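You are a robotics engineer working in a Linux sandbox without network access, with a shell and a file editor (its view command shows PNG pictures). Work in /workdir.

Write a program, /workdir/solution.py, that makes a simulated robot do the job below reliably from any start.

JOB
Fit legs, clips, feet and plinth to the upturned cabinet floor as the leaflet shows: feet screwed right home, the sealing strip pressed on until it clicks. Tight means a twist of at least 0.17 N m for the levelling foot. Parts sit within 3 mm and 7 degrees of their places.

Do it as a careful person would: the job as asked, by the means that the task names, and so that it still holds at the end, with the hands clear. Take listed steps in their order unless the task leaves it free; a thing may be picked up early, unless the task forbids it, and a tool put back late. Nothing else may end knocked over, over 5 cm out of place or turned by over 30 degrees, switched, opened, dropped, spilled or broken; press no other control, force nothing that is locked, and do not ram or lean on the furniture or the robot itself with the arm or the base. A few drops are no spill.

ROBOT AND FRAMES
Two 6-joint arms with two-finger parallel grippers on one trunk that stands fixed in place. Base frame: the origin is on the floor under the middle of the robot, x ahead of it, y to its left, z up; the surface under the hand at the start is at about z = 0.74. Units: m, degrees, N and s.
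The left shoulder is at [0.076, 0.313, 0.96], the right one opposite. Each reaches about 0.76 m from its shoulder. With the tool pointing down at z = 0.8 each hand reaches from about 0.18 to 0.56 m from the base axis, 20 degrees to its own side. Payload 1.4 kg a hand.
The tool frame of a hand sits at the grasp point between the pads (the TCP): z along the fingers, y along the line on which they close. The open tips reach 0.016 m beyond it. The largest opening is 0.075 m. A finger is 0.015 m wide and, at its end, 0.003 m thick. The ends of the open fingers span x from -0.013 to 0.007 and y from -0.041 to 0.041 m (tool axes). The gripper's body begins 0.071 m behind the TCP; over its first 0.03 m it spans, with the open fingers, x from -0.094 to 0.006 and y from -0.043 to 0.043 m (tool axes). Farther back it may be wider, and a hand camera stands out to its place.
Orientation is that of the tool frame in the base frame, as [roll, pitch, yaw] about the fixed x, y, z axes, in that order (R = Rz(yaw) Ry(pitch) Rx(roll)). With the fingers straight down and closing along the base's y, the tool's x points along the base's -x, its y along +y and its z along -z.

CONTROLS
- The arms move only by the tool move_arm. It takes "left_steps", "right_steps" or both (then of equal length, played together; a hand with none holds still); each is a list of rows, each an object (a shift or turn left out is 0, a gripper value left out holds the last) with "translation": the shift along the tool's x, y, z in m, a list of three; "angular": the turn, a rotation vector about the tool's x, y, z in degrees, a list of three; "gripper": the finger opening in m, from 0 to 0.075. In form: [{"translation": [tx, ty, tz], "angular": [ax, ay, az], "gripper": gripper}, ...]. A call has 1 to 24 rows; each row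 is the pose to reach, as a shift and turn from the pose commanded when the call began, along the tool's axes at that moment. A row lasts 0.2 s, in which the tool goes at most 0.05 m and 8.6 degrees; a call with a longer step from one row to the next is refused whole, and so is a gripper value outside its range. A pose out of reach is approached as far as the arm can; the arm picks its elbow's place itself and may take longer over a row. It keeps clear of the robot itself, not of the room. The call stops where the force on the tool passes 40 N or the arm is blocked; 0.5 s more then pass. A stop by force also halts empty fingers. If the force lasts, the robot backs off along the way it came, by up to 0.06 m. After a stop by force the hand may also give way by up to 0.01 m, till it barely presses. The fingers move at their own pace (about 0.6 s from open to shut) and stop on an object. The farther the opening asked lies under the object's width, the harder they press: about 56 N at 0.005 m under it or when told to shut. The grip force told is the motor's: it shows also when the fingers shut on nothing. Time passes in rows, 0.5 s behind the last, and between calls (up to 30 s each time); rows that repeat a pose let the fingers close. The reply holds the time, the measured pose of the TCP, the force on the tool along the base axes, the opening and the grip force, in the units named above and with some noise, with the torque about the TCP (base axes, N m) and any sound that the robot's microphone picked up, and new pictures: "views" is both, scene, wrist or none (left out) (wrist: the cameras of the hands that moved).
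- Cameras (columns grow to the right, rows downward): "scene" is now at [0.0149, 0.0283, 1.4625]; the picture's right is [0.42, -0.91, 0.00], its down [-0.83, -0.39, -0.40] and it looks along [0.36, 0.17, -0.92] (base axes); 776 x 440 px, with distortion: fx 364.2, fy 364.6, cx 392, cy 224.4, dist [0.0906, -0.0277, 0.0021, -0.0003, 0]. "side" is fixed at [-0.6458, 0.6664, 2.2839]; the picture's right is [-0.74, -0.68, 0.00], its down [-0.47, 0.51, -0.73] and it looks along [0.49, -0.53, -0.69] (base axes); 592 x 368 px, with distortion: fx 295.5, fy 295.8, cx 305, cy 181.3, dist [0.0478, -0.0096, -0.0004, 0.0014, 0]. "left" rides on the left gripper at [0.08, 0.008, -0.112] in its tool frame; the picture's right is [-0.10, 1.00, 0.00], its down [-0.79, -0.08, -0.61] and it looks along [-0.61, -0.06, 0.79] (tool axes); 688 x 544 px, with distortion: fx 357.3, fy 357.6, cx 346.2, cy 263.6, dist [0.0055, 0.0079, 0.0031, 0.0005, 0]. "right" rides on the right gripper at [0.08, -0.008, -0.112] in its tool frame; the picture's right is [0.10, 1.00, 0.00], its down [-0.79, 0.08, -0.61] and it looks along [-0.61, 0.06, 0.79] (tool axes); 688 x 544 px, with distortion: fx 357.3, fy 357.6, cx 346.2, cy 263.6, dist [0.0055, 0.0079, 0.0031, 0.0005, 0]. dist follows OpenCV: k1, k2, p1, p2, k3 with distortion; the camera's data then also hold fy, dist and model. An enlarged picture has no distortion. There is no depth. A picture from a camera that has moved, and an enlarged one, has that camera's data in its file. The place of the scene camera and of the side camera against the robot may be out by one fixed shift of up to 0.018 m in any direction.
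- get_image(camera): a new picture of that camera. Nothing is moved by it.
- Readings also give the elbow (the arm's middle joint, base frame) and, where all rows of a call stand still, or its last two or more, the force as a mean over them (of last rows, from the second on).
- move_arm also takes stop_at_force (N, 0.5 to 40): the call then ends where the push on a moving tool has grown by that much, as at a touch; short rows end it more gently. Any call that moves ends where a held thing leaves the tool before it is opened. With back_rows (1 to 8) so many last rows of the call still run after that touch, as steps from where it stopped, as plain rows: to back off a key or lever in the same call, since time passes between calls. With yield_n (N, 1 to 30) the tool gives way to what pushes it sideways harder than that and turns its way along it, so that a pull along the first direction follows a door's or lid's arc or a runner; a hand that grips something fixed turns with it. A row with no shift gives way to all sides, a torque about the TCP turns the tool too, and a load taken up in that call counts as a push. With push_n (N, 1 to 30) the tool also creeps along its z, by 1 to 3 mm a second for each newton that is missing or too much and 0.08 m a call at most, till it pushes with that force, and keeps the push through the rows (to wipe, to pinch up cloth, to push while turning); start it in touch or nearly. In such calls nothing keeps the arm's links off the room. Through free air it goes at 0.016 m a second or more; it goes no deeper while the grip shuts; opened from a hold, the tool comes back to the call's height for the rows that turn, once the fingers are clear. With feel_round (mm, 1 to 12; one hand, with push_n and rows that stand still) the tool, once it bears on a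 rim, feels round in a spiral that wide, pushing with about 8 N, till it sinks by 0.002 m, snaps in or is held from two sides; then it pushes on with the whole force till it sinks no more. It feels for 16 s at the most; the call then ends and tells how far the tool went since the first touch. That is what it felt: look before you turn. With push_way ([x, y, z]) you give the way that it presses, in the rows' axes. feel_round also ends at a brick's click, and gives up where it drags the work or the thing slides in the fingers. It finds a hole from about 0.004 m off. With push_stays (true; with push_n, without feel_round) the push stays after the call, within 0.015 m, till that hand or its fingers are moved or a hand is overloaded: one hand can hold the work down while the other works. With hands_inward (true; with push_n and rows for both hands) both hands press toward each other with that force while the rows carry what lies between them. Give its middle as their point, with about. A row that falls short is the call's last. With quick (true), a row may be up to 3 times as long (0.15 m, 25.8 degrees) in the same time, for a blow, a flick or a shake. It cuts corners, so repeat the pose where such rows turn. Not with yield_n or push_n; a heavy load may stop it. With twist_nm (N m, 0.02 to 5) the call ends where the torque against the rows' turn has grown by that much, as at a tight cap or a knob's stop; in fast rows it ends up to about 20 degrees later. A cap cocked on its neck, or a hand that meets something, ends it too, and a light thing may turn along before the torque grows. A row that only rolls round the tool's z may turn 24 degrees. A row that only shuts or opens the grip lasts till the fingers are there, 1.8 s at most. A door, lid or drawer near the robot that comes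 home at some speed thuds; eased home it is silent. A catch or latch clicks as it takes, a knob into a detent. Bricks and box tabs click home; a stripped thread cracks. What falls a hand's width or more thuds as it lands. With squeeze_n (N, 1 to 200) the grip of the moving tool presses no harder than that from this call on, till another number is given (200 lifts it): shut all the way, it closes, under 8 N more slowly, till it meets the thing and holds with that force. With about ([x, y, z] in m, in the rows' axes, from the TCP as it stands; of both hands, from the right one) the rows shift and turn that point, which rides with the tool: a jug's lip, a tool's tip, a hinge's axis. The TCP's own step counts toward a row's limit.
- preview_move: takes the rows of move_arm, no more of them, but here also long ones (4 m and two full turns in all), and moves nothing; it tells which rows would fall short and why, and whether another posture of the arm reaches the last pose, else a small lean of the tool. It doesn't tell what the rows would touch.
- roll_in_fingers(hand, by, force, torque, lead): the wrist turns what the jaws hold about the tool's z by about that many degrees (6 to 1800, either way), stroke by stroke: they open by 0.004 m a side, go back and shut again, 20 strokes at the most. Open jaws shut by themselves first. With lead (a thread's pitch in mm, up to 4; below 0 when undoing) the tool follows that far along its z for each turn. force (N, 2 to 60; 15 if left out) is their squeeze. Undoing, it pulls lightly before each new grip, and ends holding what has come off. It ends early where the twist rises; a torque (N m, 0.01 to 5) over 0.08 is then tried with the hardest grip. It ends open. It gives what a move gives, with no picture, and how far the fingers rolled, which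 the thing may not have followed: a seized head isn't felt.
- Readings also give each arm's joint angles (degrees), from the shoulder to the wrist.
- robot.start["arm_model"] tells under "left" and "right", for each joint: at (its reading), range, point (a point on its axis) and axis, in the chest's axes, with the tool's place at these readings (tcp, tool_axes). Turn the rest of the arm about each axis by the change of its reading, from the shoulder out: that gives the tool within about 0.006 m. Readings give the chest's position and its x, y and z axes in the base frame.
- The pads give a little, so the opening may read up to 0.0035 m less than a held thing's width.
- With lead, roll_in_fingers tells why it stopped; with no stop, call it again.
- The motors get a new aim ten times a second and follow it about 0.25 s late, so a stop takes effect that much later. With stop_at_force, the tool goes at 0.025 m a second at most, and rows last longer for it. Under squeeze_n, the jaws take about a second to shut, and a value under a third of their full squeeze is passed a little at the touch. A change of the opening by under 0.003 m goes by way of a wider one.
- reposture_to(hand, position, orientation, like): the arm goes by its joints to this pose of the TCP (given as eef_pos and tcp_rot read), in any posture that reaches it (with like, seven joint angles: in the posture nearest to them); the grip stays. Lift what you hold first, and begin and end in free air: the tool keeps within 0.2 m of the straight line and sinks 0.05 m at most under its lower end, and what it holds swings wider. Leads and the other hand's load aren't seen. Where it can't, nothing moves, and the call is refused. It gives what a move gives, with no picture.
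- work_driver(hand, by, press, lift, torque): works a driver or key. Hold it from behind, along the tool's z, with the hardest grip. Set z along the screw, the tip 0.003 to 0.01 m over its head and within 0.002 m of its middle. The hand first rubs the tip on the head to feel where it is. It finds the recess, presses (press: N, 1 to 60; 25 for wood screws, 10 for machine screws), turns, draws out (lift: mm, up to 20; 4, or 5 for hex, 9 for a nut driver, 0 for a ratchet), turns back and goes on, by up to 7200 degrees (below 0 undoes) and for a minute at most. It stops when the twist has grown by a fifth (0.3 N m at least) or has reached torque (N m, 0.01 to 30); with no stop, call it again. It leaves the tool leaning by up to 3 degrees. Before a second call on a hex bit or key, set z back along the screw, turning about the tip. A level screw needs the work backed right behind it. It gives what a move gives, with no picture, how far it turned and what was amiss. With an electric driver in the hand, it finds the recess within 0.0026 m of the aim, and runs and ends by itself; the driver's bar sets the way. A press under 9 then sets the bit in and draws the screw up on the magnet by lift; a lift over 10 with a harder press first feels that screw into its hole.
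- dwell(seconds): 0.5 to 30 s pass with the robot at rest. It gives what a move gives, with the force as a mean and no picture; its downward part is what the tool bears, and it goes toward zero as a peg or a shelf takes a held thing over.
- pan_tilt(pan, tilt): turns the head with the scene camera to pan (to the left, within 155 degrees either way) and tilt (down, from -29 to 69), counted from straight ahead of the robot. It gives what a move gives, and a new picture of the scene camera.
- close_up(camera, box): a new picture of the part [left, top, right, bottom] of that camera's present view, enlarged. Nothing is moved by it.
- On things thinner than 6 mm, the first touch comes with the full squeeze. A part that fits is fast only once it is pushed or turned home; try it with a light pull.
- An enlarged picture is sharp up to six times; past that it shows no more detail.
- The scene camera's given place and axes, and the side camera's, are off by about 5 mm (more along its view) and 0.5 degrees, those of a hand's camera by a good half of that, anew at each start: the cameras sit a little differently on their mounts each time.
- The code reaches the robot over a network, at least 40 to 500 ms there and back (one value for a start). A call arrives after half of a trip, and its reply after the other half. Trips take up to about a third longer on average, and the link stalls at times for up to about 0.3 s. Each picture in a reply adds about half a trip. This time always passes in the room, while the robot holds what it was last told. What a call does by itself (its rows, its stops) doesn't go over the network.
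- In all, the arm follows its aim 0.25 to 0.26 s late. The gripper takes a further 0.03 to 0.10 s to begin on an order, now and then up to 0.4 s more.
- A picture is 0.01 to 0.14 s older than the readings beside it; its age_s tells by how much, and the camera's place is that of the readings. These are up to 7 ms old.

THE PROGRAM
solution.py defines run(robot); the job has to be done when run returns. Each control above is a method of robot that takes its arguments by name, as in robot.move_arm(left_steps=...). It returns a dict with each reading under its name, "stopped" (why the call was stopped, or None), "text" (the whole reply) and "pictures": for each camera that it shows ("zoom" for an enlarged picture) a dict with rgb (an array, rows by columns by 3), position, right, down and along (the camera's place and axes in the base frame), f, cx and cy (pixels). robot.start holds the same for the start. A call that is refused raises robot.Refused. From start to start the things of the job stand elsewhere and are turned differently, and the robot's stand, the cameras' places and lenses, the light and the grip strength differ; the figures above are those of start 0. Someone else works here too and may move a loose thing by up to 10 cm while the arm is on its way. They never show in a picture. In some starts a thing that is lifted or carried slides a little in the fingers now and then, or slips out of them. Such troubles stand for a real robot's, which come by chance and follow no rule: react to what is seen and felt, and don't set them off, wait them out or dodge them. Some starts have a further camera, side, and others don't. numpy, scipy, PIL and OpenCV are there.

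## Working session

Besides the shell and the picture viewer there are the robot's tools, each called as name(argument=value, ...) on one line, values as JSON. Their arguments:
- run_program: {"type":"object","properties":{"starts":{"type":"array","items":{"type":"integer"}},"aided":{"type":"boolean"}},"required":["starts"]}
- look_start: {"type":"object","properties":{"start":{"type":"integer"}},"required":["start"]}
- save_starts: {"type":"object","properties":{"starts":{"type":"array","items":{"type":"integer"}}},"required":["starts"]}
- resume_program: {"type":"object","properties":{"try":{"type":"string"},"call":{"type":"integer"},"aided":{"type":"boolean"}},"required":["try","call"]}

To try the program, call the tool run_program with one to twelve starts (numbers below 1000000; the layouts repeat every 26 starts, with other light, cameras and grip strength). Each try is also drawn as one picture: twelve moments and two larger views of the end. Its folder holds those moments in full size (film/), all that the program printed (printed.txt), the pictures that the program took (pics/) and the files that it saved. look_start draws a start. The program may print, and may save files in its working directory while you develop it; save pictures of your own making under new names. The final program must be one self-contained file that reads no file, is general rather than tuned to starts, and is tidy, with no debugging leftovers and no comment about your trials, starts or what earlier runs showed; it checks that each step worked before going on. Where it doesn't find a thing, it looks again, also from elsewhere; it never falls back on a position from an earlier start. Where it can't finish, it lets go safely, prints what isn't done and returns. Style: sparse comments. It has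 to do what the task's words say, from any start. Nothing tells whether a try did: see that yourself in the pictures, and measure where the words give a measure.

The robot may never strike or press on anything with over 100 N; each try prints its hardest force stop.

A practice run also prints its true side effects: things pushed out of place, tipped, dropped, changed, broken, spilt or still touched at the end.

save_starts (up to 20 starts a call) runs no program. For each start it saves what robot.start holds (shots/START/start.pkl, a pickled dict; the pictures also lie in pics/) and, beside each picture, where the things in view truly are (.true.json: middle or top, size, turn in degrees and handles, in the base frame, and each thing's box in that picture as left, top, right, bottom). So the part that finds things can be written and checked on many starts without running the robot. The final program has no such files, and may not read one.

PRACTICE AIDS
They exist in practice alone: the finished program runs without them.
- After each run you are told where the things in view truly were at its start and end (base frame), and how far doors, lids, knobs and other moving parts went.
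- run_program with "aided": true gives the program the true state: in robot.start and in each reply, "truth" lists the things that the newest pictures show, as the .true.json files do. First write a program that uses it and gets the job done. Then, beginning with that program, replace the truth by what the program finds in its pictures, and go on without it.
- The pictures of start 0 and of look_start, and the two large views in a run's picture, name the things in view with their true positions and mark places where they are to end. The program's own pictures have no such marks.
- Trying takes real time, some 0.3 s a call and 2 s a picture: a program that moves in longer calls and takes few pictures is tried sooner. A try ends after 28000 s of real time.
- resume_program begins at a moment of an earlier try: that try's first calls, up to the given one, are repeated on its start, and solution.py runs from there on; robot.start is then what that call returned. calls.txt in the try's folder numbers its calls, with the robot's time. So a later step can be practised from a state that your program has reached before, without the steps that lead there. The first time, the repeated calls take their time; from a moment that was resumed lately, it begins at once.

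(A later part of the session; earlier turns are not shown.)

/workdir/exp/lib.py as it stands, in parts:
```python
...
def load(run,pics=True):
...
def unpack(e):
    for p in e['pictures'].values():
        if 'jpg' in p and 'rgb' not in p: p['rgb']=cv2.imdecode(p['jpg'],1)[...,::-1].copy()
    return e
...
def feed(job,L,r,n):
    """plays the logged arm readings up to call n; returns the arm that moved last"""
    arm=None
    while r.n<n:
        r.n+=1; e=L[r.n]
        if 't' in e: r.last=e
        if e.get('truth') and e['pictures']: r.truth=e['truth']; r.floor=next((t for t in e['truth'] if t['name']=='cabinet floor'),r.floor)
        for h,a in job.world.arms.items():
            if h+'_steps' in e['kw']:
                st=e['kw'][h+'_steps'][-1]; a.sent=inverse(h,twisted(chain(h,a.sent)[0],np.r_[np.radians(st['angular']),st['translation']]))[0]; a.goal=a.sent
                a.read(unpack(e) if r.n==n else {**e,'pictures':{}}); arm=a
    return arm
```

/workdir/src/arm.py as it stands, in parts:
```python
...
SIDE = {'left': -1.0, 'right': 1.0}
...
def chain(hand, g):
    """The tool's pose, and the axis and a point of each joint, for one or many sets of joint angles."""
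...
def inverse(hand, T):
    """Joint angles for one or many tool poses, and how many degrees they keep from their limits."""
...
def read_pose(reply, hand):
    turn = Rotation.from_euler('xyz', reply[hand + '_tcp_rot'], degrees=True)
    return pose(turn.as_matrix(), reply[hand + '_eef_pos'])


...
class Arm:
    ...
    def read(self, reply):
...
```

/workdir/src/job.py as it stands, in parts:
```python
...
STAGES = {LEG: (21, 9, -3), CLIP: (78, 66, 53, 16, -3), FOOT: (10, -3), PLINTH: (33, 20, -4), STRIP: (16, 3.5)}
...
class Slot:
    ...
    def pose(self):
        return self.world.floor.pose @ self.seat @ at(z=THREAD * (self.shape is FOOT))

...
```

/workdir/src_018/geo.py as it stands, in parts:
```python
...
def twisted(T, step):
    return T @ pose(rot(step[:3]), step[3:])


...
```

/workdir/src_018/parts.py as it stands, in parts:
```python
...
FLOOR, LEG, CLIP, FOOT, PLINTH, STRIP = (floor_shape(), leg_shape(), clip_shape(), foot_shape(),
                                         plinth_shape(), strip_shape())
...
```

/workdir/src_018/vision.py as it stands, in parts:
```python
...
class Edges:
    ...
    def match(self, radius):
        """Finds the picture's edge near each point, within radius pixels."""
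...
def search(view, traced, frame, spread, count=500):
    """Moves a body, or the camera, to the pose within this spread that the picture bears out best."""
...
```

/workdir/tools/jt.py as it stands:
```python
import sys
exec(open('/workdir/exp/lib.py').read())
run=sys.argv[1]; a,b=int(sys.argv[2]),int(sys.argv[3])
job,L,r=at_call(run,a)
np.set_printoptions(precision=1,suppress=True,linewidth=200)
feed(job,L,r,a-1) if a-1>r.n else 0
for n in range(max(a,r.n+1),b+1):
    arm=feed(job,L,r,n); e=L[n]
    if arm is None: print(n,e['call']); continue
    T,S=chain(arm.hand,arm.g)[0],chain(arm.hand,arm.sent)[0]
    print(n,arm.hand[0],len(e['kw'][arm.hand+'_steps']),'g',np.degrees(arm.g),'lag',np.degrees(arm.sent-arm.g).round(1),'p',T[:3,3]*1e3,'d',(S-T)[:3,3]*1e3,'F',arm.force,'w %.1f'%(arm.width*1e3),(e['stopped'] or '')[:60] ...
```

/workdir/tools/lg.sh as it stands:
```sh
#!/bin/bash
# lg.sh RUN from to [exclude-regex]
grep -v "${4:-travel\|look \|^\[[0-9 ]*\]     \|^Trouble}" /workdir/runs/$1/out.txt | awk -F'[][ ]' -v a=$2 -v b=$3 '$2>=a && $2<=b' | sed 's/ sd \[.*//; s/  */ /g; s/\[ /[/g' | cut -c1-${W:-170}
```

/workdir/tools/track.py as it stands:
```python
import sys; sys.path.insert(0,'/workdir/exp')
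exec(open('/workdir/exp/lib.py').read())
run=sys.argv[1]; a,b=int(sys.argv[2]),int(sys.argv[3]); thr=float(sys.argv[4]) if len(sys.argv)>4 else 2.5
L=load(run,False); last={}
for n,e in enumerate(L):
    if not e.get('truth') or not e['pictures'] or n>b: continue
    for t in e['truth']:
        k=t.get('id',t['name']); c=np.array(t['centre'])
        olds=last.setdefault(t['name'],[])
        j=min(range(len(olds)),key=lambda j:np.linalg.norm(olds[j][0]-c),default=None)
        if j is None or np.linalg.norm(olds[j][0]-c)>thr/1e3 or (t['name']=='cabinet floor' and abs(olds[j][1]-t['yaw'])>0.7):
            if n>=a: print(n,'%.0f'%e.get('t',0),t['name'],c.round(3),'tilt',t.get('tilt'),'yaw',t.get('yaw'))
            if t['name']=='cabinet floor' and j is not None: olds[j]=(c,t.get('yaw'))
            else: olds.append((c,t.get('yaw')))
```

```bash
cd /workdir && python3 - <<'E'
import re
s=open('exp/lib.py').read()
s=s.replace("""                a.read(unpack(e) if r.n==n else {**e,'pictures':{}}); arm=a
""","""                a.read(unpack(e) if r.n==n else {**e,'pictures':{}}); arm=a
                if e['stopped']: a.sent=a.goal=a.g
            if e['call']=='reposture_to' and e['kw']['hand']==h: a.sent=a.goal=inverse(h,pose(Rotation.from_euler('xyz',e['kw']['orientation'],degrees=True).as_matrix(),e['kw']['position']))[0]
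""")
open('exp/lib.py','w').write(s)
E
python3 tools/jt.py 019_start9 139 148;python3 tools/jt.py 019_start9 189 203; python3 tools/jt.py 019_start6 118 122;  W=150 tools/lg.sh 019_start6 108 122 'look \|^\[[0-9 ]*\]     \|^Trouble\|there\|overview' | sed 's/\[.hardest.*//; s/\[.stops so.*//' 
```

```text
139 l 5 g [-29.5  53.7  48.8  76.5   0.5  63.7] lag [ 0.2 -0.4  0.  -0.3  0.2  0.2] p [487.2 101.6 881. ] d [1.9 0.  2.9] F [ 2.5 -1.4 -0.2] w 50.0 
140 l 2 g [-29.5  53.8  48.8  76.4   0.4  63.1] lag [ 0.2 -0.3  0.2 -0.4  0.3 -0.5] p [487.5 101.3 880.9] d [0.8 0.  1.2] F [ 0.2 -1.1 -0.2] w 50.0 
141 l 2 g [-29.5  53.7  49.   76.2   0.5  63. ] lag [ 0.2 -0.4  0.1 -0.2  0.2 -0.5] p [487.6 101.6 880.6] d [0.7 0.6 2.2] F [-0.4 -0.4 -0.3] w 50.0 
142 l 2 g [-29.4  53.7  48.9  76.2   0.5  63. ] lag [ 0.2 -0.6  0.3 -0.3  0.2 -0.5] p [487.8 102.1 880.8] d [0.5 0.7 2.9] F [ 1.3 -0.7  0. ] w 50.0 
143 l 2 g [-29.3  53.7  49.1  76.2   0.5  63. ] lag [ 0.1 -0.7  0.3 -0.2  0.3 -0.5] p [487.9 103.5 880.2] d [ 0.2 -0.4  4.3] F [-0.3  0.8 -0.6] w 50.0 
144 l 2 g [-29.4  53.7  48.7  76.3   0.5  62.8] lag [ 0.1 -0.9  0.7 -0.4  0.3 -0.3] p [488.2 102.4 881.7] d [-0.4 -0.1  3.9] F [ 2.4 -0.7 -0.3] w 50.0 
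145 l 6 g [-29.3  53.2  52.7  73.2   0.5  62.8] lag [ 0.   0.  -0.7  0.1  0.3 -0.3] p [485.6 104.4 867.7] d [ 1.7 -1.9  2.4] F [ 3.2 -1.6 -0.7] w 50.0 
146 l 6 g [-29.3  53.2  54.5  71.1   0.5  62.8] lag [-0.   0.3  0.  -0.6  0.2 -0.3] p [486.6 104.  859.9] d [ 0.7 -1.7 -2.8] F [ 2.8 -1.6  5.9] w 50.0 
147 l 14 g [-29.5  52.7  58.6  67.7  -0.4  62.5] lag [ 0.2  2.5  1.3 -4.2  1.2 -0. ] p [483.5 106.2 846.9] d [  3.8  -4.2 -26.8] F [-3.7 -0.8 36.7] w 50.0 
148 l 5 g [-29.5  51.6  58.8  67.5  -0.5  62.5] lag [ 0.   1.8  0.3 -1.1  1.3 -0.1] p [485.  105.5 854.2] d [ -1.9  -3.1 -16.3] F [-0.8 -1.2 25.1] w 50.0 
189 l 5 g [ -19.4   43.2   67.6   68.     0.8 -107. ] lag [-0.1 -0.   0.4 -0.3  0.5 -0.5] p [487.9 102.6 882.9] d [-1.3 -2.3 -1.2] F [0.4 0.2 1. ] w 50.0 
190 l 2 g [ -19.5   43.2   68.2   67.4    0.7 -107.1] lag [-0.1 -0.   0.2 -0.1  0.5 -0.4] p [486.8 102.  879.7] d [-0.9 -1.8 -0.4] F [ 0.3  0.5 -0.3] w 50.0 
191 l 2 g [ -19.6   43.    69.    67.2    0.7 -107.2] lag [-0.1 -0.2 -0.3  0.1  0.5 -0.3] p [484.1 102.7 877.6] d [ 0.6 -2.7  3.4] F [ 2.6 -1.3 -0.3] w 50.0 
192 l 2 g [ -19.5   42.9   68.5   67.3    0.7 -107.2] lag [-0.2 -0.5  0.2  0.1  0.5 -0.3] p [486.7 101.8 880.9] d [-1.2 -2.5  3.4] F [-0.1  0.1 -0.6] w 50.0 
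193 l 2 g [ -19.7   42.6   68.7   67.2    0.7 -107.2] lag [-0.1 -0.5  0.2  0.1  0.5 -0.3] p [485.7 101.1 882.3] d [-1.3 -1.8  2.8] F [ 1.7 -1.4 -0.5] w 50.0 
194 l 2 g [ -19.6   42.2   69.3   67.2    0.8 -107.1] lag [-0.1 -0.1 -0.2  0.1  0.5 -0.4] p [483.7 102.3 882.6] d [ 0.3 -2.6  2.3] F [ 1.6 -0.7 -0.1] w 50.0 
195 l 6 g [ -19.7   42.4   71.1   65.     0.7 -107.1] lag [-0.   0.1 -0.1 -0.1  0.5 -0.4] p [483.6 101.4 873.1] d [ 0.4 -1.8 -0.2] F [0.5 0.1 0.9] w 50.0 
196 l 6 g [ -19.7   43.    72.8   62.7    0.8 -107.2] lag [-0.1  0.3  0.  -0.3  0.4 -0.3] p [483.8 101.4 861.7] d [ 0.3 -1.9 -1.7] F [-0.6 -0.9  0.6] w 50.0 
197 l 5 g [ -19.7   41.6   72.4   64.5    0.9 -107.4] lag [-0.1  0.  -0.9  1.1  0.3 -0.2] p [480.7 101.9 873.8] d [-0.9 -1.4  3.6] F [ 0.2 -0.3 -1.9] w 50.0 
198 l 2 g [ -19.7   41.9   71.4   65.1    0.9 -107.3] lag [-0.1  0.3 -0.3  0.5  0.3 -0.3] p [482.5 101.7 875.5] d [-1.2 -1.1 -0.9] F [-2.4  1.2 -0.5] w 50.0 
199 l 2 g [ -19.7   42.1   71.8   65.     0.9 -107.4] lag [-0.1  1.  -0.9  0.6  0.3 -0.2] p [481.1 102.3 872.5] d [ 0.3 -1.4 -3. ] F [-0.5 -0.5  0.8] w 50.0 
200 l 2 g [ -19.7   42.8   71.6   65.1    0.8 -107.5] lag [ 0.   0.8 -1.1  0.5  0.4 -0.1] p [480.5 102.4 867.5] d [ 1.9 -1.7 -0.9] F [-2.2  0.8 -0.2] w 50.0 
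201 l 2 g [ -19.7   43.3   70.5   65.3    0.9 -107.5] lag [ 0.   0.5 -0.4  0.3  0.3 -0.1] p [484.1 101.3 869.2] d [-0.2 -0.8 -1.7] F [-2.8  1.   0.1] w 50.0 
202 l 6 g [ -19.5   43.8   72.1   63.4    1.5 -107.4] lag [-0.1  1.1  0.1 -1.4 -0.3 -0.2] p [483.1 101.  858.8] d [ 2.8 -1.3 -8.9] F [ 0.6  1.2 15.2] w 50.0 
203 l 14 g [ -19.2   42.9   74.2   61.2    2.9 -107.3] lag [0. 0. 0. 0. 0. 0.] p [483.2  99.6 858. ] d [0. 0. 0.] F [-0.7  1.9 14.2] w 50.0 stopped in row 11 (left hand): the force on the tool passed 
118 l 2 g [ 28.2  27.4 105.4  63.2  23.7 -57.3] lag [-0.  -0.3  0.4 -0.3 -0.6 -0.6] p [355.2 344.  875.4] d [-1.   0.5 -0.9] F [-0.6  0.2 -1.2] w 50.2 
119 l 2 g [ 28.2  27.4 105.5  63.2  23.7 -57.3] lag [-0.  -0.4  0.5 -0.4 -0.5 -0.6] p [354.8 344.  875.4] d [-1.   0.6 -0.6] F [ 0.1 -0.3 -0.9] w 50.2 
120 l 5 g [ 28.3  28.1 106.9  61.1  23.7 -57.4] lag [-0.1  0.2  0.2 -0.7 -0.5 -0.5] p [353.2 343.5 865.9] d [ 0.5  1.1 -3.1] F [-0.9 -0.6  0.6] w 50.2 
121 l 6 g [ 28.2  29.5 107.9  58.9  23.9 -57.3] lag [ 0.   0.3  0.3 -1.1 -0.8 -0.5] p [353.  342.2 854.6] d [ 0.6  2.4 -4.8] F [-1.4  1.5  6.1] w 50.2 
122 l 14 g [ 29.   33.3 109.3  58.4  31.1 -57.2] lag [-0.8  1.3  1.1 -7.7 -7.9 -0.6] p [351.7 327.9 846.7] d [  1.6  16.7 -33.9] F [-4.6 15.  34.4] w 50.2 
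[110 250] at [0.2 -0.19 0.18 -0.54 -0.88 -0.17] [-1.6 0.1 1.2]
[111 251] shut 50.2 of 51.3 58.0 [0.4 0.2 2.6]
[112 253] refit clip 0.87 119 score 54 [-0.62 0.33 0.05 0.72 0.17 0.1 ]
[112 253] DELIVER clip left [('insert', 5.1), ('insert', 6.8)]
[112 253] travel left [0.36 0.36 0.89] 1 cut 0.0
[113 256] refit clip 0.88 119 score 62 [-0.54 -0.47 0.02 0.83 0.05 0.87]
[115 259] refit clip 1.00 105 score 66 [-0.22 -0.66 0.06 0.68 0.17 0.46]
[119 264] entry [0.04 -0.18 0.1 0.04 0.21 77.61] F [0.1 -0.3 -0.9]
[120 265] stage 66 [0. 0. 0.] [0.04 -0.18 0.2 0.52 -1.33 68.13] F [-0.9 -0.6 0.6] M [-0.02 0.02 0.05] 
[121 267] stage 53 [0. 0. 0.] [-0.05 -0.48 0.14 1.94 -1.5 56.87] F [-1.4 1.5 6.1] M [0.1 -0.05 -0.03] 
[122 271] TROUBLE the left arm stopped: out of reach <- advance:1987 deliver:2102 insert:2187 sinks:2160 line:949 follow:943 send:913
```

```bash
cd /workdir && cat > exp/st.py <<'E'
exec(open('/workdir/exp/lib.py').read())
import re
np.set_printoptions(precision=1,suppress=True,linewidth=200)
rows=[]
for p in sorted(glob.glob('/workdir/runs/%s_*/out.txt'%sys.argv[1])):
    run=p.split('/')[-2]; L=load(run,False); what=None
    for l in open(p):
        m=re.search(r'DELIVER (\w+) ?\w* (left|right)',l)
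        if m: what,h=m.groups(); k=0
        m=re.match(r'\[(\d+) \d+\]\s+(entry|stage (\S+) \[(.*?)\]) \[(.*?)\] F \[(.*?)\]',l)
        if m:
            n=int(m[1]); e=np.array(m[5].split(),float); F=np.array(m[6].split(),float); off=np.array(m[4].split(),float) if m[4] else np.zeros(3)
            rows.append((run,n,what,m[3] or 'entry',L[n][h+'_joint angles'][3],np.hypot(*(e[3:5]-off[:2])),e[5]-float(m[3] or STAGES[{'leg':LEG,'clip':CLIP,'foot':FOOT,'plinth':PLINTH,'sealing':STRIP}[what]][0]),F[2],off.any()))
import collections
G=collections.defaultdict(list)
for r in rows:
    if not r[8] and not (r[0]=='019_start12' and r[1]>740): G[r[2],r[3]].append(r[4:8])
for k,v in G.items():
    v=np.array(v); print(k,len(v),'lat',np.percentile(v[:,1],(50,80,100)),'dz',np.percentile(v[:,2],(0,20,50,80,100)),'F',np.percentile(v[:,3],(0,50,80,100)))
v=np.array([r[4:8] for r in rows if r[3] in ('66','9','20') and not r[8]])
for a,b in ((0,60),(60,80),(80,100),(100,180)):
    w=v[(v[:,0]>=a)&(v[:,0]<b)]; print(a,b,len(w),np.sort(w[:,1]))
print([(r[0][-7:],r[1],r[2],r[3]) for r in rows if r[8] and not (r[0]=='019_start12' and r[1]>740)])
E
python3 exp/st.py 019
```

```text
('leg', 'entry') 28 lat [0.4 0.8 2.2] dz [-2.5 -0.9 -0.5 -0.2  0.6] F [-1.9 -0.5  0.   0.9]
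('leg', '9') 28 lat [1.  1.3 3.4] dz [-0.8  0.3  1.4  4.2  6.1] F [-1.3  0.6  1.1 18. ]
('leg', '-3') 23 lat [0.8 1.8 2.2] dz [1.  2.1 3.  3.4 4. ] F [-0.6  4.2  7.9 14.7]
('clip', 'entry') 11 lat [0.7 1.2 1.6] dz [-1.2 -0.8 -0.4 -0.   0.7] F [-0.9 -0.1  0.1  0.9]
('clip', '66') 11 lat [1.2 1.5 3. ] dz [-2.1  0.2  1.1  2.4  4.4] F [-0.7  0.2  0.6  0.9]
('clip', '53') 11 lat [1.4 2.7 4.2] dz [0.5 1.7 3.1 3.9 6. ] F [0.1 2.  5.9 7.5]
('clip', '16') 8 lat [1.1 1.3 5.5] dz [-1.5  1.3  1.6  3.3 28.3] F [-0.3  0.7  1.5 36.7]
('clip', '-3') 7 lat [0.9 1.4 2.1] dz [1.8 2.2 2.6 2.8 3.1] F [0.6 3.4 6.8 8. ]
('foot', 'entry') 16 lat [0.4 0.5 1.5] dz [-1.3 -0.8 -0.3  0.2  0.6] F [-1.7 -0.3 -0.1  0.9]
('foot', '-3') 16 lat [1.  1.9 2.2] dz [2.3 2.6 2.9 3.6 4. ] F [-0.1  9.1 10.9 13.4]
('plinth', 'entry') 2 lat [3.8 5.9 7.2] dz [-4.  -3.3 -2.3 -1.3 -0.6] F [-3.  -3.  -2.9 -2.9]
('plinth', '20') 2 lat [4.3 6.4 7.7] dz [0.3 0.6 1.1 1.7 2. ] F [-1.7  7.  12.2 15.7]
('plinth', '-4') 2 lat [3.7 5.5 6.7] dz [0.2 0.7 1.4 2.1 2.5] F [ 6.1 13.6 18.1 21.1]
('sealing', 'entry') 1 lat [0.8 0.8 0.8] dz [0.6 0.6 0.6 0.6 0.6] F [-0.8 -0.8 -0.8 -0.8]
('sealing', '3.5') 1 lat [1.3 1.3 1.3] dz [0.7 0.7 0.7 0.7 0.7] F [-0.3 -0.3 -0.3 -0.3]
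0 60 2 [3.  3.4]
60 80 8 [0.2 0.3 0.5 0.5 0.7 1.  1.3 1.6]
80 100 12 [0.2 0.2 0.5 0.5 0.8 0.9 1.  1.1 1.2 1.6 1.7 2.2]
100 180 19 [0.1 0.4 0.6 0.6 0.6 0.8 1.  1.  1.  1.1 1.2 1.2 1.2 1.3 1.3 1.4 1.4 1.5 7.7]
[('start10', 76, 'leg', '9'), ('start10', 77, 'leg', '-3'), ('start12', 58, 'leg', '9'), ('start12', 59, 'leg', '-3'), ('start12', 99, 'leg', '9'), ('start12', 103, 'leg', '9'), ('start12', 104, 'leg', '-3'), ('start12', 235, 'clip', '53'), ('start12', 236, 'clip', '16'), ('start12', 237, 'clip', '-3'), ('_start3', 62, 'leg', '9'), ('_start3', 68, 'leg', '9'), ('_start3', 69, 'leg', '-3'), ('_start6', 41, 'leg', '9'), ('_start6', 42, 'leg', '-3'), ('_start9', 202, 'clip', '53')]
```

```bash
cd /workdir && cat > exp/st2.py <<'E'
exec(open('/workdir/exp/lib.py').read())
import re
np.set_printoptions(precision=2,suppress=True,linewidth=200)
def trackjoints(L):
    sent={h:inverse(h,read_pose(L[0],h))[0] for h in SIDE}; out=[]
    for n,e in enumerate(L):
        o={}
        if 't' in e:
          for h in SIDE:
            g=inverse(h,read_pose(e,h))[0]
            if n and e['call']=='reposture_to' and e['kw']['hand']==h: sent[h]=inverse(h,pose(Rotation.from_euler('xyz',e['kw']['orientation'],degrees=True).as_matrix(),e['kw']['position']))[0]
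            if n and h+'_steps' in e['kw']:
                st=e['kw'][h+'_steps'][-1]; sent[h]=inverse(h,twisted(chain(h,sent[h])[0],np.r_[np.radians(st['angular']),st['translation']]))[0]
                if e['stopped']: sent[h]=g
            o[h]=(g,sent[h].copy())
        out.append(o or out[-1])
    return out
if __name__=='__main__':
  for p in sorted(glob.glob('/workdir/runs/%s_*/out.txt'%sys.argv[1]))[:int(sys.argv[2])]:
    run=p.split('/')[-2]; L=load(run,False); J=trackjoints(L)
    for l in open(p):
        m=re.search(r'DELIVER (\w+) ?\w* (left|right)',l)
        if m: what,h=m.groups()
        m=re.match(r'\[(\d+) \d+\]\s+entry',l)
        if m and int(m[1])<700:
            n=int(m[1]); (g0,s0),(g1,s1)=J[n][h],J[n+1][h]
            print(run[-7:],n,what[:4],h[0],'move',np.degrees(s1-s0)[:5].round(1),'lag0',np.degrees(s0-g0)[:5],'lag1',np.degrees(s1-g1)[:5],'Fz',L[n+1][h+'_ft_force'][2])
E
python3 exp/st2.py 019 10 | sed 's/  */ /g; s/\[ /[/g' | head -48
```

```text
_start1 33 leg r move [0. 0.9 1.3 -2.2 0. ] lag0 [-0. -0.19 0.39 -0.76 0.34] lag1 [0.01 0.17 0.34 -0.64 0.33] Fz 0.7
start10 29 leg l move [-0. 1.4 1.5 -2.8 -0. ] lag0 [0.07 -0.04 0.08 -0.61 -0.28] lag1 [0.01 0.06 0.14 -0.54 -0.32] Fz 0.2
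start10 46 leg l move [-0. 1. 1.1 -2. 0. ] lag0 [-0.02 0.46 -0.42 -0.03 0.01] lag1 [-0.02 0.51 -0.17 -0.28 0.02] Fz -0.2
start10 69 leg r move [0. 1.2 0.6 -1.8 -0. ] lag0 [0.03 -0.33 -0. 0.06 0.23] lag1 [0.08 0.25 0.12 -0.47 0.27] Fz 0.4
start12 34 leg l move [-0. 1.4 1.3 -2.7 -0. ] lag0 [0.02 -0.1 0.31 -0.71 0.27] lag1 [0.07 0.17 0.43 -1.21 0.28] Fz 0.0
start12 54 leg l move [-0.2 0.5 1.9 -2.4 -0. ] lag0 [-0.03 -0.24 0.43 -0.68 0.21] lag1 [0.05 0.33 0.91 -1.95 0.23] Fz 9.1
start12 92 leg r move [0. 0.9 1.4 -2.3 0. ] lag0 [-0.15 -0.55 0.39 -0.65 -0.32] lag1 [-0.17 0.49 0.16 -1.37 -0.28] Fz 9.1
start12 140 leg r move [0. 1.1 0.8 -1.9 0. ] lag0 [-0.04 -0.23 0.07 0.13 -0.61] lag1 [0.04 0.37 -0.04 -0.36 -0.61] Fz 0.7
start12 160 clip l move [-0. 1.4 1.2 -2.6 0. ] lag0 [-0.16 -0.31 0.13 -0.31 -0.5 ] lag1 [-0.11 0.09 0.13 -0.45 -0.4 ] Fz 0.1
start12 227 clip l move [-0. 0.9 1.6 -2.5 -0. ] lag0 [-0.42 -0.53 1.53 -1.34 0.61] lag1 [-0.35 -0.14 1.74 -1.59 0.68] Fz 0.1
start12 253 foot l move [-0. 1. 1.9 -2.9 -0. ] lag0 [-0.04 -0.01 1.09 -0.89 0.03] lag1 [-0.08 0.45 1.29 -1.46 0.16] Fz 9.4
start12 327 foot l move [-0. 0.5 2.1 -2.6 -0. ] lag0 [0.08 -0.41 0.28 0.37 0.16] lag1 [-0.04 -0.04 0.39 -0.12 0.06] Fz 4.1
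start12 411 foot r move [0. 0.7 1.9 -2.6 0. ] lag0 [0.37 0.26 0.91 -1.07 0.36] lag1 [0.25 0.42 1.47 -1.88 0.22] Fz 10.1
start12 487 foot r move [0. 0.7 2.3 -2.6 0. ] lag0 [0.03 -0.68 0.56 -0.63 -0.56] lag1 [-0.11 0.45 -0.55 0.04 -0.24] Fz 3.1
start12 619 plin l move [-0.2 1.2 2.1 -3.9 0. ] lag0 [0.23 0.07 -0.14 -1.29 0.72] lag1 [0.09 0.6 0.58 -2.93 -0.36] Fz 15.7
start12 649 plin l move [-0. 1.1 2.1 -2.9 -0. ] lag0 [0.02 -0.12 -0.13 -0.7 0.38] lag1 [0.06 0.43 -0.38 -0.35 0.4 ] Fz -1.7
start12 677 seal r move [0. 0.6 2.5 -2.7 0. ] lag0 [0.48 -1.46 2.25 -1.14 -0.31] lag1 [0.45 -1.17 2.51 -1.85 -0.2 ] Fz -0.3
start13 31 leg l move [0. 1.1 1.2 -2.3 0. ] lag0 [-0.08 0.22 0.17 -0.64 -0.49] lag1 [-0.04 0.13 0.26 -0.77 -0.48] Fz 0.6
start13 53 leg l move [0. 1.9 -0.1 -1.7 -0. ] lag0 [0.05 -0.56 0.29 -0.08 -0.13] lag1 [-0.06 0.32 -0.12 -0.54 -0.13] Fz 0.0
start13 73 leg r move [0. 1.2 1.2 -2.3 0. ] lag0 [0.07 0.1 0.16 -0.61 -0.04] lag1 [-0.06 0.2 0.38 -0.88 -0.18] Fz 0.5
start20 32 leg l move [0. 1.6 1.4 -3. -0. ] lag0 [-0.1 -0.02 -0.21 -0.05 -0.2 ] lag1 [-0.1 0.24 -0.04 -0.32 -0.03] Fz 0.5
start20 63 leg l move [-0. 1. 1.3 -2.3 -0. ] lag0 [-0.06 0.27 0.08 -0.53 -0.36] lag1 [-0.04 0.2 0.18 -0.59 -0.16] Fz 1.1
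start20 84 leg l move [-0. 1.2 0.8 -2. 0. ] lag0 [0.12 -0.3 0.2 0.15 -0.32] lag1 [-0.03 0.05 0.27 -0.46 -0.59] Fz 1.7
start20 105 leg l move [-0. 1.4 0.8 -2.2 -0. ] lag0 [0.05 0.29 -0.05 -0.1 1.16] lag1 [0.05 0.46 -0.2 -0.25 0.94] Fz 0.9
start20 124 clip l move [-0. 1.1 1.8 -3. 0. ] lag0 [0.14 -0.22 0.08 -0.13 -0.4 ] lag1 [0.11 0.47 -0.21 -0.21 -0.34] Fz 0.5
start20 157 clip l move [-0. 1.8 1.3 -3.2 -0. ] lag0 [-0.08 -0.24 -0.04 -0.3 0.55] lag1 [-0.1 0.09 -0.02 -0.35 0.52] Fz 0.3
start20 179 foot l move [-0. 1.2 2.1 -3.3 -0. ] lag0 [0.2 -0.01 -0.19 -0.35 0.3 ] lag1 [0. 0.54 0.14 -1.1 0.34] Fz 11.8
start20 275 foot l move [0. 1. 1.4 -2.4 -0. ] lag0 [-0.02 0.17 0.01 -0.28 -0.54] lag1 [-0.03 0.58 -0.1 -0.31 -0.79] Fz 5.4
start20 350 foot l move [-0. 1.1 1.9 -3.1 -0. ] lag0 [0.09 0.05 0.16 -0.36 0.51] lag1 [0.12 0.49 0.45 -1.21 0.45] Fz 12.2
start20 423 foot l move [-0. 0.6 2. -2.6 -0. ] lag0 [0.12 -0.79 0.45 -0.09 -0.21] lag1 [0.12 -0.3 0.88 -0.99 -0.22] Fz -0.1
_start3 36 leg l move [-0. 1.6 1.5 -3.1 -0. ] lag0 [0.21 -0.09 0.17 -0.52 -0.08] lag1 [0.18 0.04 0.22 -0.63 0.07] Fz 0.7
_start3 55 leg r move [0. 0.8 1.5 -2.2 0. ] lag0 [-0.03 0.43 -0.18 -0.24 -0.66] lag1 [-0.04 0.95 0.06 -1. -0.64] Fz 14.4
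_start6 34 leg l move [0. 1.5 1.4 -2.8 0. ] lag0 [-0.07 -0.1 -0.03 -0.32 0.21] lag1 [-0.06 0.78 0.39 -1.71 0.25] Fz 18.0
_start6 57 leg l move [-0. 0.7 1.6 -2.3 -0. ] lag0 [0.03 0.21 -0.06 -0.32 0.53] lag1 [0.06 0.08 0.17 -0.42 0.54] Fz 1.0
_start6 79 leg l move [-0. 1.6 0.8 -2.4 0. ] lag0 [-0.19 -0.32 -0.07 0.03 -1. ] lag1 [0.01 0.07 0.19 -0.46 -0.99] Fz 0.5
_start6 100 leg l move [-0. 1.3 0.5 -1.8 -0. ] lag0 [0. -0.23 0.11 -0.44 0.93] lag1 [0.01 0.37 0.15 -0.78 0.83] Fz 0.9
_start6 119 clip l move [0. 1.3 1.1 -2.4 -0. ] lag0 [-0.02 -0.41 0.46 -0.36 -0.53] lag1 [-0.08 0.2 0.17 -0.66 -0.54] Fz 0.6
_start6 142 clip l move [-0. 1.9 0.8 -2.7 -0. ] lag0 [-0.04 -0.28 0.07 -0.26 -0.02] lag1 [-0.02 0.31 0.12 -0.76 -0.02] Fz 0.2
_start6 164 clip l move [-0. 1.4 1.8 -3.2 -0. ] lag0 [0.04 -0.41 0.3 -0.45 0.37] lag1 [-0.07 0.15 0.08 -0.77 0.37] Fz -0.4
_start6 185 foot l move [-0. 1.6 1.9 -3.1 -0. ] lag0 [0.02 0.04 -0.24 -0.43 0.38] lag1 [0.05 0.69 -0.15 -0.57 0.33] Fz 10.9
_start6 256 foot l move [-0. 0.7 1.8 -2.5 -0. ] lag0 [0.06 -0.5 0.24 -0.5 -0.45] lag1 [-0.04 0.03 0.18 -0.79 -0.48] Fz 0.5
_start6 332 foot l move [-0. 1.4 1.8 -2.8 -0. ] lag0 [-0.1 -0.64 0.29 -0.5 0.28] lag1 [-0.17 0.33 0.35 -1.02 0.15] Fz 8.8
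_start6 401 foot l move [-0. 0.5 2.8 -2.9 -0. ] lag0 [-0.08 -0.43 0.32 -0.54 0.5 ] lag1 [-0.02 0.63 -0.19 -0.77 0.48] Fz 8.2
_start8 33 leg l move [-0.2 1.9 0.9 -2.9 -0. ] lag0 [0.05 0.17 -0.05 -0.31 -0.73] lag1 [0.13 0.15 0.54 -1.26 -0.71] Fz 0.1
_start8 53 leg r move [0. 0.7 1.5 -2.2 0. ] lag0 [-0.05 0.31 -0.17 -0.33 -0.3 ] lag1 [0.02 0.48 -0.33 -0.12 -0.29] Fz 0.5
_start8 73 leg r move [0. 1.2 0.8 -2. 0. ] lag0 [-0.09 0.18 -0.41 -0.56 -0.58] lag1 [-0.08 0.15 -0.18 -0.36 -0.39] Fz -1.3
_start9 34 leg l move [0. 0.9 1.4 -2.3 0. ] lag0 [-0.12 -0.48 0.51 -0.35 0.37] lag1 [-0.12 0.22 0.12 -0.32 0.11] Fz 0.4
_start9 51 leg l move [0. 1.6 1.5 -3.1 0. ] lag0 [-0.16 0.18 0.02 -0.4 0.29] lag1 [0.03 0.08 0.15 -0.36 0.19] Fz 0.7
```

```bash
cd /workdir && cat > exp/drift.py <<'E'
exec(open('/workdir/exp/st2.py').read().split("if __name__")[0])
np.set_printoptions(precision=1,suppress=True,linewidth=200)
for run in sys.argv[1:]:
    L=load(run,False); J=trackjoints(L); acc={h:[] for h in SIDE}; print(run)
    def flush(n,why):
        for h in SIDE:
            if len(acc[h])>=4: print('   ',n,why,h,len(acc[h]),np.median(acc[h],0)); acc[h]=[]
    for n,e in enumerate(L):
        if not n: continue
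        if e.get('stopped'): flush(n,'stop '+('l' if 'left_steps' in e['kw'] else 'r'))
        for h in SIDE:
            if h+'_steps' in e['kw'] and not e['stopped'] and e['pictures']:
                T,S=chain(h,np.array(J[n][h]))[0]
                acc[h].append(np.r_[np.degrees(Rotation.from_matrix(S[:3,:3]@T[:3,:3].T).as_rotvec()),(S-T)[:3,3]*1e3])
    flush(n,'end')
E
python3 exp/drift.py 019_start12 019_start9
```

```text
019_start12
    190 stop r left 22 [-0.  -0.2 -0.2  1.1 -0.5  1.2]
    190 stop r right 40 [ 0.2 -0.1  0.4  0.1  1.1  0.7]
    303 stop l left 18 [-0.3  0.1  0.1 -2.  -0.2 -3.3]
    303 stop l right 5 [ 0.4 -0.4  0.2  2.1  0.1  1.8]
    386 stop l left 16 [ 0.3 -0.   0.3  0.1  0.7 -0.5]
    463 stop r right 13 [ 0.  -0.2  0.7 -1.9  0.7 -3.5]
    525 stop l left 7 [ 0.1 -0.1  0.2 -3.7 -0.7  0.6]
    525 stop l right 8 [ 0.2  0.  -0.5 -0.7  0.1  0.4]
    580 stop l left 8 [ 0.4  0.1  0.6 -0.6  1.1 -2.4]
    845 end left 33 [-0.3  0.1  0.2  1.  -0.7  1.1]
    845 end right 11 [ 0.  -0.1  0.7 -2.5  0.9 -0.9]
019_start9
    153 stop l left 37 [-0.2 -0.1 -0.2  0.3 -0.4  0.8]
    153 stop l right 10 [ 0.3 -0.5 -0.3  0.4  0.2  1.7]
    203 stop l left 9 [ 0.  -0.2  0.3  0.7 -0.3  0.9]
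    303 stop l left 21 [ 0.1 -0.1  0.   0.9  0.3  0.7]
    328 stop l left 4 [-0.2 -0.6  0.3  2.1 -1.8  0.6]
    402 stop l left 15 [-0.3 -0.2  0.3  1.4 -0.8  2. ]
    482 stop l left 9 [-0.5 -0.2  0.4  1.2 -0.9  0.8]
    482 stop l right 6 [-0.3 -0.3 -0.3  0.8 -3.2 -0.7]
    563 stop l left 9 [-0.2 -0.1  0.4  0.  -0.2  1.9]
    563 stop l right 6 [-0.4 -0.4  0.3  4.9 -5.7 -2.9]
```

```bash
cd /workdir && W=170 tools/lg.sh 019_start20 488 540 '^\[[0-9 ]*\]     \|^Trouble\|there' | sed 's/\[.hardest.*//; s/\[.stops so.*//; s/ cam \[.*//' | awk '!s[$0]++' ; ls runs/019_start20/d*_c489_* runs/019_start20/d*_c499_* runs/019_start20/d*_c52?_*; python3 tools/track.py 019_start20 1 700 | grep -i "plinth \["
```

```text
[488 1139] look left sup 0.97 207 floor 0.98 174
[488 1139] refit foot 0.87 53 score 22 [-0.11 -0.23 0. 0.06 0.1 -0.26]
[488 1139] TIGHT truth: d [0. 0. 0.] tilt 0/0
[488 1139] FETCH plinth [0.37 0.58 0.8 ] left cost 2.4 truth: d [-2. 7. 0.] tilt 10/0
[488 1139] travel left [0.37 0.56 0.94] 1 cut 0.0
[489 1144] look left sup 0.89 148 floor 0.79 61
[489 1144] examine plinth q 0.00 ev 0.55 moved [-1. 12.56 -0.99] 4 deg truth: d [-1. -5. 1.] tilt 10/4
[489 1144] TROUBLE the plinth is not where it was <- advance:1991 fetch:2005 visit:1787 examine:1773
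[491 1148] travel left [0.12 0.58 1. ] 1 cut 0.0
[498 1154] overview ['0.88 266', '0.55 96', '0.99 85'] [0.38 0.21 0.74] -97.43464411166173
[498 1154] REPORT cpu 91 extent [0.16 -0.4 0.98 0.84] missing {}
[498 1154] FETCH plinth [0.4 0.61 0.77] left cost inf truth: d [-23. -22. 36.] tilt 10/84
[498 1154] travel left [0.25 0.63 0.89] 1 cut 0.0
[499 1159] look left sup 1.00 25 floor 0.00 0
[499 1159] examine plinth q 0.00 ev 0.72 moved [-21.9 -15.95 38.57] 83 deg truth: d [-1. -7. -2.] tilt 10/1
[499 1159] TROUBLE the plinth is not where it was <- advance:1991 fetch:2005 visit:1787 examine:1773
[501 1163] travel left [0.12 0.58 1. ] 1 cut 0.0
[507 1165] overview ['0.88 266', '0.53 96', '1.00 85'] [0.38 0.21 0.74] -97.42682993556804
[507 1165] REPORT cpu 95 extent [0.16 -0.4 0.98 0.84] missing {}
[507 1165] FETCH plinth [0.4 0.61 0.77] left cost inf truth: d [-23. -22. 36.] tilt 10/83
[507 1165] travel left [0.2 0.64 0.88] 1 cut 0.0
[508 1170] look left sup 0.58 26 floor 0.00 0
[508 1170] examine plinth q 0.00 ev 0.71 moved [-4.08 -17.08 35.3 ] 80 deg truth: d [-19. -5. 1.] tilt 10/4
[508 1170] TROUBLE the plinth is not where it was <- advance:1991 fetch:2005 visit:1787 examine:1773
[510 1174] travel left [0.12 0.58 1. ] 1 cut 0.0
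[516 1176] overview ['0.88 266', '0.53 96', '0.99 86'] [0.38 0.21 0.74] -97.40457941872373
[516 1176] REPORT cpu 99 extent [0.16 -0.4 0.98 0.84] missing {}
[516 1176] FETCH plinth [0.37 0.58 0.81] left cost 2.6 truth: d [2. 5. -3.] tilt 10/11
[516 1176] travel left [0.34 0.57 0.96] 1 cut 0.0
[517 1184] look left sup 0.88 171 floor 0.78 85
[517 1184] examine plinth q 1.69 ev 0.87 moved [2.85 5.39 -2.67] 2 deg truth: d [-2. -0. -0.] tilt 10/9
[517 1184] travel left [0.23 0.58 0.93] 1 cut 0.0
[518 1187] look left sup 0.93 197 floor 0.89 106
[518 1187] examine plinth q 1.40 ev 0.72 moved [-0.73 -0.58 -0.49] 1 deg truth: d [-1. 1. 0.] tilt 10/10
[518 1187] travel left [0.37 0.55 0.91] 1 cut 0.0
[519 1190] look left sup 0.92 130 floor 0.70 33
[519 1190] examine plinth q 1.46 ev 0.88 moved [-0.11 0.01 -0.06] 0 deg truth: d [-1. 0. 0.] tilt 10/10
[519 1190] plan left cost 2.6 grasp [-15. -8. 86.] tilt in part 15 world 18 gap 56 68
[519 1190] travel left [0.36 0.6 0.89] 1 cut 0.0
[520 1193] look left sup 0.93 137 floor 0.86 72
[520 1193] examine plinth q 1.65 ev 0.88 moved [0.06 -0.05 -0.2 ] 0 deg truth: d [-1. 1. 0.] tilt 10/10
[520 1193] plan left cost -0.4 grasp [-15. -8. 86.] tilt in part 15 world 18 gap 3 1
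[523 1198] at [-0.13 0.09 -0.13 -0.22 0.01 -0.44] [-1.1 0.5 0.7]
[524 1199] shut 15.8 of 16.0 58.0 [-2.1 -1.3 0.6]
[525 1201] look left sup 0.91 138 floor 0.84 75
[526 1201] close up 0.89 271 [-0.03 -0.08 0.03 0.49 -0.56 1.55]
[526 1201] refit plinth 0.79 91 score 35 [-0.17 -0.31 -0.26 0.31 -0.14 -0.61]
[526 1201] DELIVER plinth left [('insert', 1.3)]
[526 1201] travel left [0.24 0.24 0.89] 2 cut 0.0
[527 1206] look left sup 0.04 127 floor 0.02 97
[527 1206] look left sup 0.14 129 floor 0.03 97
[527 1206] look left sup 0.15 129 floor 0.04 97
[527 1206] TROUBLE the cabinet floor is not where it was <- advance:1987 deliver:2102 insert:2169 check_load:1736 views_of:1713 look:1580
[529 1209] DELIVER plinth left [('set_down', 64.8)]
[529 1209] travel left [0.36 0.52 0.87] 3 cut 0.0
[530 1213] look left sup 0.40 156 floor 0.05 99
[532 1216] DELIVER plinth left [('set_down', 65.0)]
[532 1216] travel left [0.34 0.48 0.87] 1 cut 0.0
[533 1218] look left sup 0.48 127 floor 0.06 70
[535 1220] DELIVER plinth left [('set_down', 67.9)]
[535 1220] travel left [0.36 -0.06 0.87] 3 cut 0.0
[537 1227] look left sup 0.20 107 floor 0.09 57
[537 1227] look left sup 0.21 107 floor 0.11 57
[537 1227] END cpu 105 mem 284
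runs/019_start20/d096_c489_examine.jpg
runs/019_start20/d097_c499_examine.jpg
runs/019_start20/d102_c520_examine.jpg
runs/019_start20/d103_c526_refit.jpg
runs/019_start20/d104_c526_refit.jpg
runs/019_start20/d105_c527_astray.jpg
117 270 plinth [0.38 0.58 0.8 ] tilt 10 yaw 1.0
525 1201 plinth [0.38 0.58 0.84] tilt 11 yaw 1.0
527 1206 plinth [0.24 0.22 0.85] tilt 8 yaw -98.0
530 1213 plinth [0.38 0.51 0.83] tilt 9 yaw -7.0
533 1218 plinth [0.36 0.48 0.83] tilt 9 yaw 24.0
537 1227 plinth [ 0.38 -0.07  0.83] tilt 9 yaw -11.0
```

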